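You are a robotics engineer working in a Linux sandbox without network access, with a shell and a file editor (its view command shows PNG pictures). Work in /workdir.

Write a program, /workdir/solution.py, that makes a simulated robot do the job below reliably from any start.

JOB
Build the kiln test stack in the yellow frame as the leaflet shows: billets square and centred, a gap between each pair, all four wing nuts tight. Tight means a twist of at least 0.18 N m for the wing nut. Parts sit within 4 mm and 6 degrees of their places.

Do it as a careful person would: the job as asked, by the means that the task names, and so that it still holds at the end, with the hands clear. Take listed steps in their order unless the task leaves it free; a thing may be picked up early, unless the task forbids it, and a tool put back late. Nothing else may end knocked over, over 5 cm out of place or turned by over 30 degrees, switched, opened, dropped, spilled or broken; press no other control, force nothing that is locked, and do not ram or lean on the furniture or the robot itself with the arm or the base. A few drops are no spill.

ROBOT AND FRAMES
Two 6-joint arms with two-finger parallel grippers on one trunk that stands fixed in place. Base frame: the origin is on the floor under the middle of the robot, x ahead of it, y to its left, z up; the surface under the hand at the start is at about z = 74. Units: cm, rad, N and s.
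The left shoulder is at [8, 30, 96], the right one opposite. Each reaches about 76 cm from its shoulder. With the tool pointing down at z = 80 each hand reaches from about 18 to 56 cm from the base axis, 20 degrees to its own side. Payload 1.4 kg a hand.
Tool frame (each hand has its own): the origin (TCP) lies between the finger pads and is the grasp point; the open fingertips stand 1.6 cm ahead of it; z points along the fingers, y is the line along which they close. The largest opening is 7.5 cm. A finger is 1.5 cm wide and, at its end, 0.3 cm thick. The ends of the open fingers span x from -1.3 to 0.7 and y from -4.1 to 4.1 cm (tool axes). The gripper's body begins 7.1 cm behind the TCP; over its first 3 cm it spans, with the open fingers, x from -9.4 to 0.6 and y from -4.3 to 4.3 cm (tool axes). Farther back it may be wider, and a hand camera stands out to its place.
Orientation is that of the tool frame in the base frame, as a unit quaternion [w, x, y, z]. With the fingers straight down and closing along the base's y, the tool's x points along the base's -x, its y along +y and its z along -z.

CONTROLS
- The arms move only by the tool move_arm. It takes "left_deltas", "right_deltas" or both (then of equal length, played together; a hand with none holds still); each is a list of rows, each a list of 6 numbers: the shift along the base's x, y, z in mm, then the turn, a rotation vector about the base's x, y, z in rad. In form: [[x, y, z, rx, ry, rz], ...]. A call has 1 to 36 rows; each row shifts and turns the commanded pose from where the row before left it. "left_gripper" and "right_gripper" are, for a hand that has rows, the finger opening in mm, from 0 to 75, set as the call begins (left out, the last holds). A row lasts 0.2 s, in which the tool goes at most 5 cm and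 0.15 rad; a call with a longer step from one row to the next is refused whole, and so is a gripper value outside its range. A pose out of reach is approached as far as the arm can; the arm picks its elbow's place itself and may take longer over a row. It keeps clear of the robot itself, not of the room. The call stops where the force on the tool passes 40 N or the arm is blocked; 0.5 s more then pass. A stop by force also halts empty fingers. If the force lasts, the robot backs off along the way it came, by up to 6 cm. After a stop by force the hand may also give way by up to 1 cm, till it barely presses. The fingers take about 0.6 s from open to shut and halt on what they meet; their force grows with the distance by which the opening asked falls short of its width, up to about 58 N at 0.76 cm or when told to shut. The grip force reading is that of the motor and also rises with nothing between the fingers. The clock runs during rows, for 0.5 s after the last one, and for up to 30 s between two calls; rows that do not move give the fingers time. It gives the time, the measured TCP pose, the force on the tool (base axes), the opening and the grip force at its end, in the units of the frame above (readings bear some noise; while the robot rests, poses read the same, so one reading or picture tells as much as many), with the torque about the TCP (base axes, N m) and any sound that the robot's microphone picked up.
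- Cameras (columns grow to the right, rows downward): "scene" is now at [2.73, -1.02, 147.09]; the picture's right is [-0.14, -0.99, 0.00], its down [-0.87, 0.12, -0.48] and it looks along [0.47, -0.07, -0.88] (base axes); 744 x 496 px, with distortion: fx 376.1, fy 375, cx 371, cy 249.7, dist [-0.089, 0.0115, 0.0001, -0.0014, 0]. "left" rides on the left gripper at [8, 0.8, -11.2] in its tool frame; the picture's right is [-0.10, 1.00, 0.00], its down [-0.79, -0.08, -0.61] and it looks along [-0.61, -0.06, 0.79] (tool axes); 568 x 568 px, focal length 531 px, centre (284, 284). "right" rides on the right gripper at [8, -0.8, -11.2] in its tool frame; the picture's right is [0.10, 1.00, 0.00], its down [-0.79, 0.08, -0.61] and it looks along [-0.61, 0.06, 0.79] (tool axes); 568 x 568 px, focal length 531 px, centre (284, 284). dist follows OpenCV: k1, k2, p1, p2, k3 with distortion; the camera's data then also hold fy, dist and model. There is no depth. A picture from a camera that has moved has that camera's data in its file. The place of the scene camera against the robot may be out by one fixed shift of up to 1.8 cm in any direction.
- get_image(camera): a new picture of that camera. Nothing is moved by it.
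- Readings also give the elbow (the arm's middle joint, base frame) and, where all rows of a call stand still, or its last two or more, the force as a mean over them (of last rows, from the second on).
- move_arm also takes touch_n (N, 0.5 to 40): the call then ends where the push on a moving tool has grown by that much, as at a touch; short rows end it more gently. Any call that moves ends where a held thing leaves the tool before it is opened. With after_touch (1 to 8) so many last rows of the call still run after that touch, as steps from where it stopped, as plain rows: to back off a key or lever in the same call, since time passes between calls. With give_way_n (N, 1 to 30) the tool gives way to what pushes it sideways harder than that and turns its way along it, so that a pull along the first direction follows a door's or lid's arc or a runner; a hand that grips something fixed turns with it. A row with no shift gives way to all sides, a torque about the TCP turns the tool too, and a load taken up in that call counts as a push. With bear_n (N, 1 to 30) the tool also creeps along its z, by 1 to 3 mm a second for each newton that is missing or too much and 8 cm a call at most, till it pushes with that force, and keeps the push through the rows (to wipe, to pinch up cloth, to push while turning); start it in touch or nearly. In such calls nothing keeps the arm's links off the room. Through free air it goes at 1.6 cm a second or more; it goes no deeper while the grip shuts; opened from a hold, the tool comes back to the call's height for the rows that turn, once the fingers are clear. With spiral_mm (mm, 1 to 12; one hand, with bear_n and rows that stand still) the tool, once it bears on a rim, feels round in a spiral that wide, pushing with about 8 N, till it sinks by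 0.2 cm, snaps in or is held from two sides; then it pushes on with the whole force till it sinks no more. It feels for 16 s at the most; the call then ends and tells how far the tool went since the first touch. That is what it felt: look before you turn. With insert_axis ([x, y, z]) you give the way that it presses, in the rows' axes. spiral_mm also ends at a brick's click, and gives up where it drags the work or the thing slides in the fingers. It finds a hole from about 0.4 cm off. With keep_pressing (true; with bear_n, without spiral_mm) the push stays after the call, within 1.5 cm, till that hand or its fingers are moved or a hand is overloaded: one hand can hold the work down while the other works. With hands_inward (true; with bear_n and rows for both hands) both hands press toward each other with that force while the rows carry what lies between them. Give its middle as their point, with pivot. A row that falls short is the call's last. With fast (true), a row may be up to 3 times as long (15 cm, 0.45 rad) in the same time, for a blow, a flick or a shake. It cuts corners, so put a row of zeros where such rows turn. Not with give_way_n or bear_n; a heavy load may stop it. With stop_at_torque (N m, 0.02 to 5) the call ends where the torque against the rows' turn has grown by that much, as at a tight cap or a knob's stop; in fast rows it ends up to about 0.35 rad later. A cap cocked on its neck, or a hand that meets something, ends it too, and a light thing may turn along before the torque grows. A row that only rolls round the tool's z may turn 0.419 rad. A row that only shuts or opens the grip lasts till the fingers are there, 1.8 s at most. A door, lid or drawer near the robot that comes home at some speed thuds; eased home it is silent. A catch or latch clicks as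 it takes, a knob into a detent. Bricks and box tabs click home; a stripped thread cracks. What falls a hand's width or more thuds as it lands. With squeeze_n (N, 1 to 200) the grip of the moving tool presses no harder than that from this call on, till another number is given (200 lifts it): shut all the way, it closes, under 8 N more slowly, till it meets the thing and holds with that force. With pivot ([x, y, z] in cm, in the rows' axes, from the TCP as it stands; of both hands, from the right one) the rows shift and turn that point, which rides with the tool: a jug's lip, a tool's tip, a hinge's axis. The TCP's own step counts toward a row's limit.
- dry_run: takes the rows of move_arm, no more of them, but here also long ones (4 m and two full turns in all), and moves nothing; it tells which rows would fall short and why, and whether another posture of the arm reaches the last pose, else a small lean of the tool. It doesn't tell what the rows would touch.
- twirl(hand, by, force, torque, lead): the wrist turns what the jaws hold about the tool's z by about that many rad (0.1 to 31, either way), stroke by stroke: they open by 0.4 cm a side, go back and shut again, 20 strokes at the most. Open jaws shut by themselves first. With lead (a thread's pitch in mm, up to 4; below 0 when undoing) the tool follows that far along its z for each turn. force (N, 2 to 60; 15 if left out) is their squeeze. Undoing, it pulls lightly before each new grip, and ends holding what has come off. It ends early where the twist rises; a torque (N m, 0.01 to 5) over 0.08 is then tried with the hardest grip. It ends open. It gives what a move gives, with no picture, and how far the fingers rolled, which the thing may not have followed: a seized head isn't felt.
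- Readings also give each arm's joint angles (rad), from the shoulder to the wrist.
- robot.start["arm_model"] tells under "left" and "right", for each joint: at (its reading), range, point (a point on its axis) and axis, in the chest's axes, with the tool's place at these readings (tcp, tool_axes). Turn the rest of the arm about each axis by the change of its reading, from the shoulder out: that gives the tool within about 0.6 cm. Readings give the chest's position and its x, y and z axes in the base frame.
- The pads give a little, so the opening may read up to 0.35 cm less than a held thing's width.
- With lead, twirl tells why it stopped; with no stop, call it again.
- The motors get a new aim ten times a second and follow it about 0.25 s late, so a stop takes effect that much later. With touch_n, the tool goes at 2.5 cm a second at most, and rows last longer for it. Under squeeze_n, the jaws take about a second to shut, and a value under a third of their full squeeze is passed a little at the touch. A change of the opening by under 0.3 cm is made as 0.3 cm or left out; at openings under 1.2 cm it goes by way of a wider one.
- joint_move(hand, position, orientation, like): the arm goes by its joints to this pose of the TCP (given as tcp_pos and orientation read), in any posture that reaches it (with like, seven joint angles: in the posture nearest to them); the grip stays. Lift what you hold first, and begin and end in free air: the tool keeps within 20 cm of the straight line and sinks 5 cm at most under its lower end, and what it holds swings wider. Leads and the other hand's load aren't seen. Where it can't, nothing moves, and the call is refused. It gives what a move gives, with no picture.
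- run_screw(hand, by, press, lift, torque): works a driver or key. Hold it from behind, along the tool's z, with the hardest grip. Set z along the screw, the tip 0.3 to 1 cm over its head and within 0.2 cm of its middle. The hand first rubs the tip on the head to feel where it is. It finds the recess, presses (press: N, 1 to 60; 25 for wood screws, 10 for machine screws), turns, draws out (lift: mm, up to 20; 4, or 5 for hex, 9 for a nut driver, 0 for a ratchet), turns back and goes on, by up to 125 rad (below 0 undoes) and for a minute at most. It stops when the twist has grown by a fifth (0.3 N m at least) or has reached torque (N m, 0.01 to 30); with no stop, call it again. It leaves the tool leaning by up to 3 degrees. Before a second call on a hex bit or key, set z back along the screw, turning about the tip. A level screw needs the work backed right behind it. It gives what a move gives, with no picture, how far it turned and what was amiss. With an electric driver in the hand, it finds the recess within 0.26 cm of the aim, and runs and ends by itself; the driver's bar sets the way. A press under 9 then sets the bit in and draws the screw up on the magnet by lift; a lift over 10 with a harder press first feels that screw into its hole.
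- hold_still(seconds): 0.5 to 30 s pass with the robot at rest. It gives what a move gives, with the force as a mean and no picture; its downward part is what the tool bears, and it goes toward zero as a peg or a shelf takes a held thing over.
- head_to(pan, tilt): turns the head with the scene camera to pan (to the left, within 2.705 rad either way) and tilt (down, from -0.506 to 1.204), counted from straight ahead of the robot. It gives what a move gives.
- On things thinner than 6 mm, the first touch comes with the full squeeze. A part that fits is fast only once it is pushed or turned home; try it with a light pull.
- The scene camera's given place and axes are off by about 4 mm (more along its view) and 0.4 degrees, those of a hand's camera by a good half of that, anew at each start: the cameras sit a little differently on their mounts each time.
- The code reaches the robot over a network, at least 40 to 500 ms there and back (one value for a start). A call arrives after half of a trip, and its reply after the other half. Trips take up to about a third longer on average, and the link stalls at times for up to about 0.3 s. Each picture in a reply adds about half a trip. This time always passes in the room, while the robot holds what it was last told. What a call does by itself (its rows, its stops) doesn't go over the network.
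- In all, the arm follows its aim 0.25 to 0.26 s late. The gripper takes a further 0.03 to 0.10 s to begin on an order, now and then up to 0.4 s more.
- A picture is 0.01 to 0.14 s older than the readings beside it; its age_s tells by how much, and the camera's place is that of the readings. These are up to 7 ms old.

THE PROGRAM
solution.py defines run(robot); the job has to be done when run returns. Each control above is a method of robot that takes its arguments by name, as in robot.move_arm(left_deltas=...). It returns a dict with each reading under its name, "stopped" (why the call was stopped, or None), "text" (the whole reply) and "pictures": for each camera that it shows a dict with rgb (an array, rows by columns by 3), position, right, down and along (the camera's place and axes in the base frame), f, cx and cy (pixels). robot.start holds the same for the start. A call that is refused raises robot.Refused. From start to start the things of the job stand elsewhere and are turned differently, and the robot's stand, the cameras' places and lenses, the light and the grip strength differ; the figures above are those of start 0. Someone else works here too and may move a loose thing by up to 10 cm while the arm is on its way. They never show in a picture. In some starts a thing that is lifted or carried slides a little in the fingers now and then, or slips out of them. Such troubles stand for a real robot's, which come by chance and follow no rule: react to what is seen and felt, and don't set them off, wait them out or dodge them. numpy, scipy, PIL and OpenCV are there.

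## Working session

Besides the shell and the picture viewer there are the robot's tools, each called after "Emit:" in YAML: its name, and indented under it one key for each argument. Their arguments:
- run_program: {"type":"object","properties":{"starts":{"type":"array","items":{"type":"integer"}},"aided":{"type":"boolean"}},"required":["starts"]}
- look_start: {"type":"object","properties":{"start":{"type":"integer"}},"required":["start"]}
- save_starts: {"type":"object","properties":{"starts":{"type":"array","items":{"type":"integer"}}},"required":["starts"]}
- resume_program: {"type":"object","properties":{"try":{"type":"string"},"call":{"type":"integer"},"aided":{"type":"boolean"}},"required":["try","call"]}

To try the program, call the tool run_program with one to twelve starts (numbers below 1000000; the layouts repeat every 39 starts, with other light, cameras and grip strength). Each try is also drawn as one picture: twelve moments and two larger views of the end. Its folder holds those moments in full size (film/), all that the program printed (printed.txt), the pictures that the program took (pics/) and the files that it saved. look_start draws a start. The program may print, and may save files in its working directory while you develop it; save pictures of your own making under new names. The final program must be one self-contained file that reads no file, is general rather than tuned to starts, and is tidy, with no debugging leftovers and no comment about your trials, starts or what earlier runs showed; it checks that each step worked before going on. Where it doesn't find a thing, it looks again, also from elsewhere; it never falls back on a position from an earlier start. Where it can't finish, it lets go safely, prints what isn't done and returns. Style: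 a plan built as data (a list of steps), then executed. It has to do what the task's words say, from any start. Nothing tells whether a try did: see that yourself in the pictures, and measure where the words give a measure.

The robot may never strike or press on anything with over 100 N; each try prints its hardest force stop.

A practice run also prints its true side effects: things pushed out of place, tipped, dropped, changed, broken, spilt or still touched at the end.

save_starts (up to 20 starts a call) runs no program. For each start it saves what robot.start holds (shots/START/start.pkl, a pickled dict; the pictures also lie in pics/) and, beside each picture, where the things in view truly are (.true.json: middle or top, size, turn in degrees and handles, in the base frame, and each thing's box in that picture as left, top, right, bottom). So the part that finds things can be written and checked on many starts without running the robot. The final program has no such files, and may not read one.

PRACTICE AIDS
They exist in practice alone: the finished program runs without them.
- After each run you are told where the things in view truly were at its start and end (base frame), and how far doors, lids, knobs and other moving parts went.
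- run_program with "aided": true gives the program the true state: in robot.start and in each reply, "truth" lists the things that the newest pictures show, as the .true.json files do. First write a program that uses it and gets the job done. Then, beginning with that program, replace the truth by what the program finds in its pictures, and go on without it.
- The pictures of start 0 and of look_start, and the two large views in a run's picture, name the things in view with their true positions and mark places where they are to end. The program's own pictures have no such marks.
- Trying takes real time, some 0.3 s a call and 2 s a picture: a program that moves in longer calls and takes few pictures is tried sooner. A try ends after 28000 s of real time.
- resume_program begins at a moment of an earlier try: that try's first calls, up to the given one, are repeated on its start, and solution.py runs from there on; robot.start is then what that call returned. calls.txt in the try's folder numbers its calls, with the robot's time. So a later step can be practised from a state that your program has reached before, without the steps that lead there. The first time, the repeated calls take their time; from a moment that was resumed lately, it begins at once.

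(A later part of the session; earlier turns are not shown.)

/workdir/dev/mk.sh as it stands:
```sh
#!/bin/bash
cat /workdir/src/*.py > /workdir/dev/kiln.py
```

```bash
cd /workdir; bash dev/mk.sh; python dev/final.py; sed -n 1,620p dev/final_out.py | cut -c1-140 | head -c 29000
```

```text
unused in outline {'step', 'eye'}
unused globals set()
unused attrs set()
unused methods set()
2732 lines; longest 130 ; >140: 0 ; >130: 0
"""Builds the kiln test stack: billets, stickers, clamp bars and wing nuts.

The head camera finds the frame and the loose parts. Each arm is calibrated by looking at the frame
with its own camera, which then guides every grip and placement and checks the result. The leaflet's
steps are listed by make_plan; after a setback the parts are found anew and the step is tried again.

Lengths are in cm and angles in rad. A pose is a 4 x 4 matrix in the base frame.
"""
import functools
import itertools

import cv2
import numpy as np
from scipy.spatial import ConvexHull
from scipy.spatial.transform import Rotation


class Trouble(Exception):
    """A step went wrong in a way that another attempt may mend."""


def check(condition, complaint):
    if not condition:
        raise Trouble(complaint)


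# ---------------------------------------------------------------- poses

X, Y, Z = np.eye(3)
DOWN = np.diag([-1.0, 1.0, -1.0])


def turn(vector):
    return cv2.Rodrigues(np.asarray(vector, float))[0]


def turn_vector(R):
    return Rotation.from_matrix(R).as_rotvec()


def pose(p=(0, 0, 0), R=None):
    T = np.eye(4)
    T[:3, 3] = p
    if R is not None:
        T[:3, :3] = R
    return T


def flat(x, y, z, yaw=0.0):
    return pose((x, y, z), turn(Z * yaw))


def inverse(T):
    return pose(-T[:3, :3].T @ T[:3, 3], T[:3, :3].T)


def carry(T, points):
    return np.asarray(points, float) @ T[:3, :3].T + T[:3, 3]


def lowest_of(T, points):
    return carry(T, points)[:, 2].min()


def nudged(T, twist):
    """T shifted by twist[:3] and turned about its own origin by twist[3:]."""
    return pose(T[:3, 3] + twist[:3], turn(twist[3:]) @ T[:3, :3])


def shifted(T, shift):
    return pose(T[:3, 3] + shift, T[:3, :3])


def raised(T, height):
    return shifted(T, Z * height)


def spun(T, line):
    """T turned about its own z till its x lies as nearly as may be along a line."""
    x, y, _ = T[:3, :3].T @ line
    return T @ flat(0, 0, 0, wrapped(np.arctan2(y, x), np.pi))


def twist_between(start, end):
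    return np.r_[end[:3, 3] - start[:3, 3], turn_vector(end[:3, :3] @ start[:3, :3].T)]


def yaw_of(T):
    return np.arctan2(T[1, 0], T[0, 0])


def tip_of(T):
    """How far a thing is tipped about its own x."""
    return np.arctan2(T[2, 1], T[2, 2])


def facing_of(tool):
    """The way that a hand faces: square to the line along which its fingers close."""
    return np.arctan2(-tool[0, 1], tool[1, 1])


def wrapped(angle, period=2 * np.pi):
    return (angle + period / 2) % period - period / 2


def norm(vector):
    return float(np.linalg.norm(vector))


def unit(vectors):
    return vectors / np.maximum(np.linalg.norm(vectors, axis=-1, keepdims=True), 1e-9)


def heading(angles):
    return np.stack([np.cos(angles), np.sin(angles), np.zeros_like(angles)], -1)


def circle(count):
    return heading(np.arange(count) * 2 * np.pi / count)


def cross_matrix(v):
    return np.array([[0, -v[2], v[1]], [v[2], 0, -v[0]], [-v[1], v[0], 0]])


def spread(shift, angle):
    """Covariance of a twist from its standard deviations."""
    return np.diag(np.r_[np.broadcast_to(shift, 3), np.broadcast_to(angle, 3)] ** 2.0)


# ---------------------------------------------------------------- the things of the job

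TABLE = 74.0
PLATE = (10.5, 11.5, 0.6)           # half length, half width, thickness
RAIL = (9.8, 1.1, 2.6)              # half length, half width, top
LABEL = (-10.0, -8.4, 4.5)          # from x, to x, half width
ROD_X, ROD_Y, ROD_RADIUS, ROD_TOP = 8.2, 7.0, 0.4, 16.3
THREAD = 1.8
HOLE_RADIUS = 0.5
BILLET = (20.0, 5.2)
PAINT, PAINTS = 0.8, ("red", "green", "blue")
STRIP = (19.6, 2.2)
HEIGHT = {"red": 3.0, "green": 2.4, "blue": 1.8, "sticker": 1.6, "bar": 1.8, "nut": 2.2}
HUB = (0.86, 0.71, 1.04)            # radius below, radius above, height
BORE = 0.41
WING = [(0.82, 0.27), (1.7, 0.6), (2.0, 1.25), (2.0, 1.9), (1.7, 2.2), (1.22, 2.1), (0.71, 1.04)]
WING_HALF = 0.2
NUT_SPAN = 4.0


class Shape:
    """Boxes (two corners), upright posts (x, y, two heights, two radii), rings (x, y, z,
    radius, side seen from), painted lines on a top face and wings (outlines in x and z)."""

    def __init__(self, boxes=(), posts=(), rings=(), lines=(), wings=()):
        self.boxes = np.array(boxes, float).reshape(-1, 2, 3)
        self.posts, self.rings, self.lines, self.wings = posts, rings, lines, wings
        bodies = [list(itertools.product(*box.T)) for box in self.boxes]
        bodies += [np.vstack([(x, y, z0) + r0 * circle(12), (x, y, z1) + r1 * circle(12)]) for x, y, z0, z1, r0, r1 in posts]
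        bodies += [np.vstack([wing - WING_HALF * Y, wing + WING_HALF * Y]) for wing in wings]
        self.solids = np.array([(np.min(body, 0), np.max(body, 0)) for body in bodies])
        self.hulls = [np.unique(ConvexHull(body).equations.round(5), axis=0) for body in bodies]

    def segments(self, eye):
        for box in self.boxes:
            facing = np.array([eye < box[0], eye > box[1]])
            for axis, i, j in itertools.product(range(3), (0, 1), (0, 1)):
                u, v = (axis + 1) % 3, (axis + 2) % 3
                if facing[i, u] or facing[j, v]:
                    ends = box.copy()
                    ends[:, u], ends[:, v] = box[i, u], box[j, v]
                    yield ends
        for x, y, z0, z1, r0, r1 in self.posts:
            side = unit(np.cross(Z, eye - (x, y, 0)))
            for sign in (-1, 1):
                yield np.array([(x, y, z0) + sign * r0 * side, (x, y, z1) + sign * r1 * side])
        for line in self.lines:
            if eye[2] > line[0][2]:
                yield np.array(line, float)
        for wing in self.wings:
            middle = np.mean(wing, 0)
            for a, b in zip(wing, wing[1:]):
                outward = np.cross(b - a, Y)
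                rim_shows = (outward @ (eye - a)) * (outward @ (a - middle)) > 0
                for y in (-WING_HALF, WING_HALF):
                    if rim_shows or (eye[1] - y) * y > 0:
                        yield np.array([a + y * Y, b + y * Y])

    def outline(self, eye, step):
        """Points on the edges that face the eye, with their directions."""
        points, tangents = [], []
        for a, b in self.segments(eye):
            count = max(2, int(norm(b - a) / step))
            points.append(a + (b - a) * ((np.arange(count) + 0.5) / count)[:, None])
            tangents.append(np.tile(unit(b - a), (count, 1)))
        for x, y, z, radius, side in self.rings:
            if (eye[2] - z) * side >= 0:
                outward = circle(max(8, int(9 * radius / step)))
                points.append((x, y, z) + radius * outward)
                tangents.append(np.cross(Z, outward))
        return np.vstack(points), np.vstack(tangents)


def block(length, width, low, high, x=0.0, y=0.0):
    return (x - length / 2, y - width / 2, low), (x + length / 2, y + width / 2, high)


def frame_shape():
    x0, x1, half = LABEL
    label = [(x0, -half, PLATE[2]), (x0, half, PLATE[2]), (x1, half, PLATE[2]), (x1, -half, PLATE[2])]
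    rods = [(sx * ROD_X, sy * ROD_Y) for sx in (-1, 1) for sy in (-1, 1)]
    return Shape(
        boxes=[block(2 * PLATE[0], 2 * PLATE[1], 0, PLATE[2])]
        + [block(2 * RAIL[0], 2 * RAIL[1], PLATE[2], RAIL[2], y=side * ROD_Y) for side in (-1, 1)],
        posts=[(x, y, low, high, ROD_RADIUS, ROD_RADIUS) for x, y in rods
               for low, high in ((RAIL[2], ROD_TOP - THREAD), (ROD_TOP - THREAD, ROD_TOP - 0.1))],
        rings=[(x, y, ROD_TOP, ROD_RADIUS - 0.1, 1) for x, y in rods],
        lines=list(zip(label, label[1:] + label[:1])))


def billet_shape(height):
    x, y = BILLET[0] / 2 - PAINT, BILLET[1] / 2
    return Shape(boxes=[block(*BILLET, -height / 2, height / 2)],
                 lines=[[(end * x, -y, height / 2), (end * x, y, height / 2)] for end in (-1, 1)])


def strip_shape(height):
    return Shape(boxes=[block(*STRIP, -height / 2, height / 2)],
                 rings=[(end * ROD_X, 0, height / 2, HOLE_RADIUS, 1) for end in (-1, 1)])


def nut_shape():
    low, high, height = HUB
    return Shape(posts=[(0, 0, 0, height, low, high)],
                 rings=[(0, 0, 0, low, 0), (0, 0, height, high, 0), (0, 0, 0, BORE, -1), (0, 0, height, BORE, 1)],
                 wings=[np.array([(side * r, 0, z) for r, z in WING]) for side in (-1, 1)])


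class Fingertips:
    """The outline of both fingers' ends in the tool frame, as a hand camera sees it."""

    hulls = ()
    CORNERS = np.array([(0.57, 0.01, 1.48), (0.65, 0.26, 1.49), (-0.47, 0.01, 1.47),
                        (-1.73, 0.0, 0.05), (0.64, 0.71, -0.95), (-3.94, 0.15, -2.42)])

    def __init__(self, opening):
        self.opening = opening

    def outline(self, eye, step):
        points, tangents = [], []
        for side, (i, j, count) in itertools.product((-1, 1), ((0, 1, 4), (0, 2, 7), (2, 3, 10), (1, 4, 16), (3, 5, 8))):
            a, b = (self.CORNERS[[i, j]] + Y * self.opening / 2) * (1, side, 1)
            points.append(a + (b - a) * ((np.arange(count) + 0.5) / count)[:, None])
            tangents.append(np.tile(unit(b - a), (count, 1)))
        return np.vstack(points), np.vstack(tangents)


SHAPES = {"frame": frame_shape(), "nut": nut_shape(),
          **{kind: billet_shape(HEIGHT[kind]) for kind in ("red", "green", "blue")},
          **{kind: strip_shape(HEIGHT[kind]) for kind in ("sticker", "bar")}}
ON_EDGE = {kind: Shape(boxes=[shape.boxes[0][:, [0, 2, 1]]]) for kind, shape in SHAPES.items() if kind not in ("frame", "nut")}
NUT_CORNERS = np.vstack([HUB[0] * circle(24), HUB[2] * Z + HUB[1] * circle(24),
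                         [(side * r, y, z) for r, z in WING for side in (-1, 1) for y in (-WING_HALF, WING_HALF)]])
FINGER_ENDS = np.array([(x, y, 1.5) for x in (-0.47, 0.63) for y in (-0.27, 0.27)])     # shut, in the tool frame
NUT_ANY_WAY = Shape(boxes=[block(3.6, 3.6, 0, 2.2)])


class Thing:
    """A part, or something in the way. A long part's x runs along it, from its middle.
    A nut's origin is the middle of its underside, and its x runs along the wings."""

    def __init__(self, kind, T, shape=None):
        self.kind, self.T, self.shape = kind, T, shape or SHAPES[kind]
        self.placed = self.fallen = False

    def distance(self, points):
        """Distance of the points from this thing, below 0 inside it."""
        local = carry(inverse(self.T), points)
        nearest = np.inf
        for low, high in self.shape.solids:
            outside = np.abs(local - (low + high) / 2) - (high - low) / 2
            inside = np.minimum(outside.max(-1), 0)
            nearest = np.minimum(nearest, np.sqrt((np.maximum(outside, 0) ** 2).sum(-1)) + inside)
        return nearest

    def covers(self, eye, points, margin=0.0):
        """Which of the points this thing hides from the eye."""
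        into = inverse(self.T)
        start = carry(into, points)
        way = carry(into, eye) - start
        hidden = np.zeros(len(points), bool)
        for planes in self.shape.hulls:
            normals = planes[:, :3].T
            outside = start @ normals + planes[:, 3] + 0.01 - margin * (1 - np.abs(normals[2]))
            rate = way @ normals
            crossing = -outside / np.where(np.abs(rate) < 1e-9, 1e-9, rate)
            enter, leave = np.where(rate <= -1e-9, crossing, 0).max(1), np.where(rate > -1e-9, crossing, 1).min(1)
            hidden |= np.maximum(enter, 0) < leave
        return hidden


def is_strip(part):
    return part.kind in ("sticker", "bar")


def width_of(part):
    return NUT_SPAN if part.kind == "nut" else 2 * part.shape.boxes[0, 1, 1]


def height_of(part):
    return HEIGHT["nut"] if part.kind == "nut" else 2 * part.shape.boxes[0, 1, 2]


def corners_of(part):
    return NUT_CORNERS if part.kind == "nut" else np.array(list(itertools.product(*part.shape.boxes[0].T)))


def is_on_edge(part):
    return part.shape is ON_EDGE.get(part.kind)


def lies_low(T):
    """Whether a part at this pose is on the table, not on the frame."""
    return T[2, 3] < TABLE + RAIL[2] + 0.4


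# ---------------------------------------------------------------- pictures

class View:
    """A picture with the pose of its camera and a mask of what the robot hides in it."""

    def __init__(self, picture):
        self.rgb = np.asarray(picture["rgb"], np.float32)
        axes = np.array([picture["right"], picture["down"], picture["along"]]).T
        self.T = pose(picture["position"], Rotation.from_matrix(axes).as_matrix())
        self.focal = np.array([picture["f"], picture.get("fy", picture["f"])])
        self.centre = np.array([picture["cx"], picture["cy"]]) - 0.5
        self.dist = np.array(picture.get("dist", np.zeros(5)), float)
        self.hidden = np.zeros(self.rgb.shape[:2], np.uint8)
        self.smooth = cv2.GaussianBlur(self.rgb, (0, 0), 0.7)
        self.floor = 0.15 * float(np.percentile(self.rgb, 90))
        self.edge_maps, self.materials = {}, {}

    def project(self, points):
        local = carry(inverse(self.T), points)
        xy = local[..., :2] / np.maximum(local[..., 2:], 0.5)
        if self.dist.any():
            k1, k2, p1, p2, k3 = self.dist
            x, y = xy[..., 0], xy[..., 1]
            r2 = np.minimum(x * x + y * y, 2.5)
            radial = 1 + r2 * (k1 + r2 * (k2 + r2 * k3))
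            xy = np.stack([x * radial + 2 * p1 * x * y + p2 * (r2 + 2 * x * x),
                           y * radial + p1 * (r2 + 2 * y * y) + 2 * p2 * x * y], -1)
        return xy * self.focal + self.centre

    def rays(self, pixels):
        xy = (np.asarray(pixels, float).reshape(-1, 1, 2) - self.centre) / self.focal
        xy = cv2.undistortPoints(xy, np.eye(3), self.dist).reshape(-1, 2)
        return np.c_[xy, np.ones(len(xy))] @ self.T[:3, :3].T

    def on_level(self, pixels, z):
        rays, eye = self.rays(pixels), self.T[:3, 3]
        return eye + rays * ((z - eye[2]) / np.minimum(rays[:, 2:], -1e-3))

    def shows(self, points, margin=3):
        pixels = self.project(points)
        limit = np.array(self.hidden.shape[::-1]) - 1 - margin
        inside = ((pixels >= margin) & (pixels <= limit)).all(-1)
        inside &= (points - self.T[:3, 3]) @ self.T[:3, 2] > 2
        return inside & (look_up(self.hidden, pixels) == 0)

    def paint(self, mask, corners):
        """Marks in a mask what the convex body with these corners covers."""
        if ((corners - self.T[:3, 3]) @ self.T[:3, 2]).max() > 1:
            cv2.fillConvexPoly(mask, cv2.convexHull(np.rint(self.project(corners)).astype(np.int32)), 1)

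    def covered_by(self, things):
        """A mask of what some things cover."""
        mask = np.zeros_like(self.hidden)
        for thing in things:
            for solid in thing.shape.solids:
                self.paint(mask, carry(thing.T, list(itertools.product(*solid.T))))
        return mask

    def pixel_motion(self, points):
        """How the pixels of these points move as the points move (N x 2 x 3)."""
        here = self.project(points)
        return np.stack([(self.project(points + 0.01 * axis) - here) / 0.01 for axis in (X, Y, Z)], -1)

    def edge_map(self, blur):
        """Edge direction as a doubled angle, scaled from 0 (no edge) to 1 (clear edge)."""
        if blur not in self.edge_maps:
            if blur == 0:
                tone = np.log(self.smooth + self.floor)
                gx, gy = (cv2.Sobel(tone, cv2.CV_32F, *order, scale=0.125) for order in ((1, 0), (0, 1)))
                xx, yy, xy = (gx * gx).sum(2), (gy * gy).sum(2), (gx * gy).sum(2)
                found = np.dstack([xx - yy, 2 * xy]) / (xx + yy + 0.07 ** 2)[..., None]
                found[self.hidden > 0] = 0
            else:
                found = cv2.GaussianBlur(self.edge_map(0), (0, 0), blur)
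            self.edge_maps[blur] = found
        return self.edge_maps[blur]


def look_up(image, pixels):
    columns = np.clip(np.rint(pixels[..., 0]).astype(int), 0, image.shape[1] - 1)
    rows = np.clip(np.rint(pixels[..., 1]).astype(int), 0, image.shape[0] - 1)
    return image[rows, columns]


def widened(mask, margin):
    return cv2.dilate(mask, np.ones((2 * margin + 1,) * 2, np.uint8))


def interpolate(image, pixels):
    pixels = pixels.astype(np.float32)
    return cv2.remap(image, pixels[..., 0], pixels[..., 1], cv2.INTER_LINEAR, borderMode=cv2.BORDER_REPLICATE)


# ---------------------------------------------------------------- fitting shapes to edges

def sliding(thing, along, across, angle):
    """Covariance of a thing that may slide and turn on a level support."""
    axes = np.kron(np.eye(2), turn(Z * yaw_of(thing.T)))
    return axes @ spread((along, across, 0), (0, 0, angle)) @ axes.T


def is_upright(part):
    return part.T[2, 2] > 0.9


def spinning(thing, angle, axis=2):
    """Covariance of a thing that may turn about one of its own axes."""
    twist = np.r_[0, 0, 0, angle * thing.T[:3, axis]]
    return np.outer(twist, twist)


def moving(shift):
    """Covariance of a thing that may be off by about this shift, either way."""
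    twist = np.r_[shift, 0, 0, 0]
    return np.outer(twist, twist)


def rocking(nut):
    """Covariance of a resting nut's lean: on its side it can roll and nod."""
    return (spinning(nut, 0.1) + spinning(nut, 0.04, 0)) * (not is_upright(nut))


class Edges:
    """The edge points of one thing that a view should show."""

    def __init__(self, view, thing, others, spacing=5.0):
        eye = view.T[:3, 3]
        local_eye = carry(inverse(thing.T), eye)
        step = spacing * max(norm(local_eye), 8.0) / view.focal[0]
        points, tangents = thing.shape.outline(local_eye, step)
        points, tangents = carry(thing.T, points), tangents @ thing.T[:3, :3].T
        keep = view.shows(points)
        for other in {thing, *others}:
            keep[keep] = ~other.covers(eye, points[keep], 0.0 if other is thing else 0.08)
        self.view, self.thing, self.points = view, thing, points[keep]
        self.crosswise = np.abs(tangents[keep] @ thing.T[:3, 0]) < 0.7
        self.pixels = view.project(self.points)
        self.motion = view.pixel_motion(self.points)
        self.along = unit(np.einsum("nij,nj->ni", self.motion, tangents[keep]))
        self.across = self.along[:, ::-1] * [1, -1]

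    def jacobian(self, nodes):
        """Pixel motion per twist of each free camera or thing (N x 2 x 6 per node)."""
        result = np.zeros((len(self.points), 2, 6 * len(nodes)))
        for i, node in enumerate(nodes):
            sign = 1 if node is self.thing else -1 if node is self.view else 0
            if sign:
                arm = self.points - node.T[:3, 3]
                result[:, :, 6 * i:6 * i + 3] = sign * self.motion
                result[:, :, 6 * i + 3:6 * i + 6] = sign * np.cross(arm[:, None, :], self.motion)
        return result

    def agreement(self, blur, moves=0.0):
        """How well the picture's edges run along these, for each set of pixel moves."""
        nx, ny = self.across.T
        found = look_up(self.view.edge_map(blur), self.pixels + moves)
        return found[..., 0] * (nx * nx - ny * ny) + found[..., 1] * 2 * nx * ny

    def measure(self, reach):
        """Offset across each edge point to the picture's nearby edge, and its trust."""
        if not len(self.points):
            return np.zeros(0), np.zeros(0)
        offsets = np.arange(-reach - 1.5, reach + 1.6, 0.5)
        line = self.pixels[:, None] + offsets[None, :, None] * self.across[:, None]
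        colours = sum(interpolate(self.view.smooth, line + side * self.along[:, None]) for side in (-1, 0, 1)) / 3
        slope = np.linalg.norm(colours[:, 2:] - colours[:, :-2], axis=2)
        contrast = slope / (colours[:, 1:-1].mean(2) + self.view.floor)
        before, middle, after = slope[:, :-2], slope[:, 1:-1], slope[:, 2:]
        trust = contrast[:, 1:-1] ** 2 / (contrast[:, 1:-1] ** 2 + 0.08 ** 2)
        trust *= (middle >= before) & (middle > after)
        appeal = trust * np.sqrt(middle) * np.exp(-0.5 * (offsets[2:-2] / (0.7 * reach)) ** 2)
        pick = np.arange(len(line)), appeal.argmax(1)
        bend = np.minimum(before[pick] - 2 * middle[pick] + after[pick], -1e-6)
        fraction = np.clip(0.25 * (before[pick] - after[pick]) / bend, -0.25, 0.25)
        return offsets[2:-2][pick[1]] + fraction, trust[pick]


class Fit:
    """Moves free cameras and things till the modelled edges lie on those in the pictures.

    free maps each camera or thing that may move to the covariance of its present pose.
    """

    def __init__(self, views, things, free, screens=(), spacing=5.0):
        self.views, self.things, self.spacing = views, things, spacing
        self.screens = [*things, *screens]
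        self.nodes = list(free)
        self.start = [node.T.copy() for node in self.nodes]
        size = 6 * len(free)
        self.prior = np.zeros((size, size))
        for i, covariance in enumerate(free.values()):
            self.prior[6 * i:6 * i + 6, 6 * i:6 * i + 6] = covariance + 1e-10 * np.eye(6)
        self.matched, self.covariance = {}, self.prior
        self.due = {thing: np.zeros(2) for thing in things}
        for edges in self.edges(spacing):
            self.due[edges.thing] += len(edges.points), edges.crosswise.sum()

    def edges(self, spacing):
        return [Edges(view, thing, self.screens, spacing) for view in self.views for thing in self.things]

    def moved(self):
        return np.concatenate([twist_between(T, node.T) for T, node in zip(self.start, self.nodes)])

    def move(self, twists):
        for node, twist in zip(self.nodes, twists.reshape(-1, 6)):
            node.T = nudged(node.T, twist)

    def search(self, sigmas=2.5):
        """Grid search along the three ways of moving that shift the edges most."""
        root = np.linalg.cholesky(self.prior)
        limit = None
        while limit is None or limit > 2:
            sets = [edges for edges in self.edges(2 * self.spacing) if len(edges.points)]
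            if not sets:
                break
            jacobians = [edges.jacobian(self.nodes) @ root for edges in sets]
            normal = np.vstack([np.einsum("ni,nij->nj", e.across, j) for e, j in zip(sets, jacobians)])
            power, ways = np.linalg.eigh(normal.T @ normal / len(normal))
            pixels, ways = np.sqrt(np.maximum(power[-3:], 1e-9)), ways[:, -3:]
            reach = np.minimum(sigmas * pixels, limit or np.inf)
            pitch = max(1.0, (np.prod(np.maximum(reach, reach.max() / 8)) / 700) ** (1 / 3))
            axes = [np.arange(-int(r / pitch), int(r / pitch) + 1) * pitch / p for r, p in zip(reach, pixels)]
            grid = np.stack(np.meshgrid(*axes), -1).reshape(-1, 3) @ ways.T
            blur = round(0.7 * pitch, 0)
            score = sum(e.agreement(blur, np.einsum("nij,gj->gni", j, grid, optimize=True)).sum(1)
                        for e, j in zip(sets, jacobians))
            total = grid + np.linalg.solve(root, self.moved())
            self.move(root @ grid[np.argmax(score * np.exp(-0.01 * (total ** 2).sum(1)))])
            limit = min(2.5 * pitch, 0.6 * reach.max()) if pitch > 1 else 0
        return self

    def refine(self, reaches=(6, 4, 3, 2, 1.5)):
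        stiffness = np.linalg.inv(self.prior)
        for reach in reaches:
            sets = self.edges(self.spacing)
            measured = [edges.measure(reach) for edges in sets]
            offset, trust = (np.concatenate(part) for part in zip(*measured))
            rows = np.vstack([np.einsum("ni,nij->nj", e.across, e.jacobian(self.nodes)) for e in sets])
            step, moved = np.zeros(len(stiffness)), self.moved()
            for scale in (reach, reach / 2, reach / 3):
                weight = trust / (1 + ((offset - rows @ step) / scale) ** 2) ** 2 / 1.5 ** 2
                information = rows.T @ (rows * weight[:, None])
                step = np.linalg.solve(information + stiffness, rows.T @ (weight * offset) - stiffness @ moved)
            self.move(step)
        self.matched = {thing: np.zeros(4) for thing in self.things}
        for edges, (offset, trust) in zip(sets, measured):
            found = (trust > 0.3) & (np.abs(offset) < 1.2)
            self.matched[edges.thing] += found.sum(), len(found), found[edges.crosswise].sum(), edges.crosswise.sum()
        self.covariance = np.linalg.inv(information + stiffness)
        return self

    def best(self, starts, enough, *things):
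        """Searches and refines from up to so many starts, till the support is enough. Keeps the best."""
        random, root = np.random.default_rng(0), np.linalg.cholesky(self.prior)
        results = []
        for start in range(starts):
            for node, T in zip(self.nodes, self.start):
                node.T = T
            if start:
                self.move(root @ random.normal(0, 1, len(root)))
            support, _ = self.search(3).refine().support(*things)
            surprise = norm(np.linalg.solve(root, self.moved())) ** 2
            results.append((support - 0.002 * surprise, [node.T for node in self.nodes], self.matched, self.covariance))
            if results[-1][0] > enough:
                break
        _, poses, self.matched, self.covariance = max(results, key=lambda result: result[0])
        for node, T in zip(self.nodes, poses):
            node.T = T
        return self

    def support(self, *things):
        """The share of the expected edge points that were found, and how many that is.

        The long edges of a part that has slid along itself still fit, so its ends must show too.
        Edges that the fit has moved out of sight are still expected."""
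        things = things or self.things
        found, expected, found_across, expected_across = sum(self.matched[thing] for thing in things)
        expected, expected_across = np.maximum((expected, expected_across), 0.85 * sum(self.due[thing] for thing in things))
        return min(found / max(expected, 1), 0.25 + (found_across + 3) / (expected_across + 3)), int(found)


# ---------------------------------------------------------------- finding things by colour

def between(value, low, high, soft=0.05):
    return np.clip(np.minimum(value - low, high - value) / (2 * soft) + 0.5, 0, 1)


def materials(view):
    """For each material a picture of how much each pixel looks like it, from 0 to 1."""
    if view.materials:
        return view.materials
    tone = np.log(cv2.GaussianBlur(view.rgb, (0, 0), 0.9) + 4)
    light, red, blue = tone[..., 1], tone[..., 0] - tone[..., 1], tone[..., 2] - tone[..., 1]
    green = -(red + blue) / 2
```

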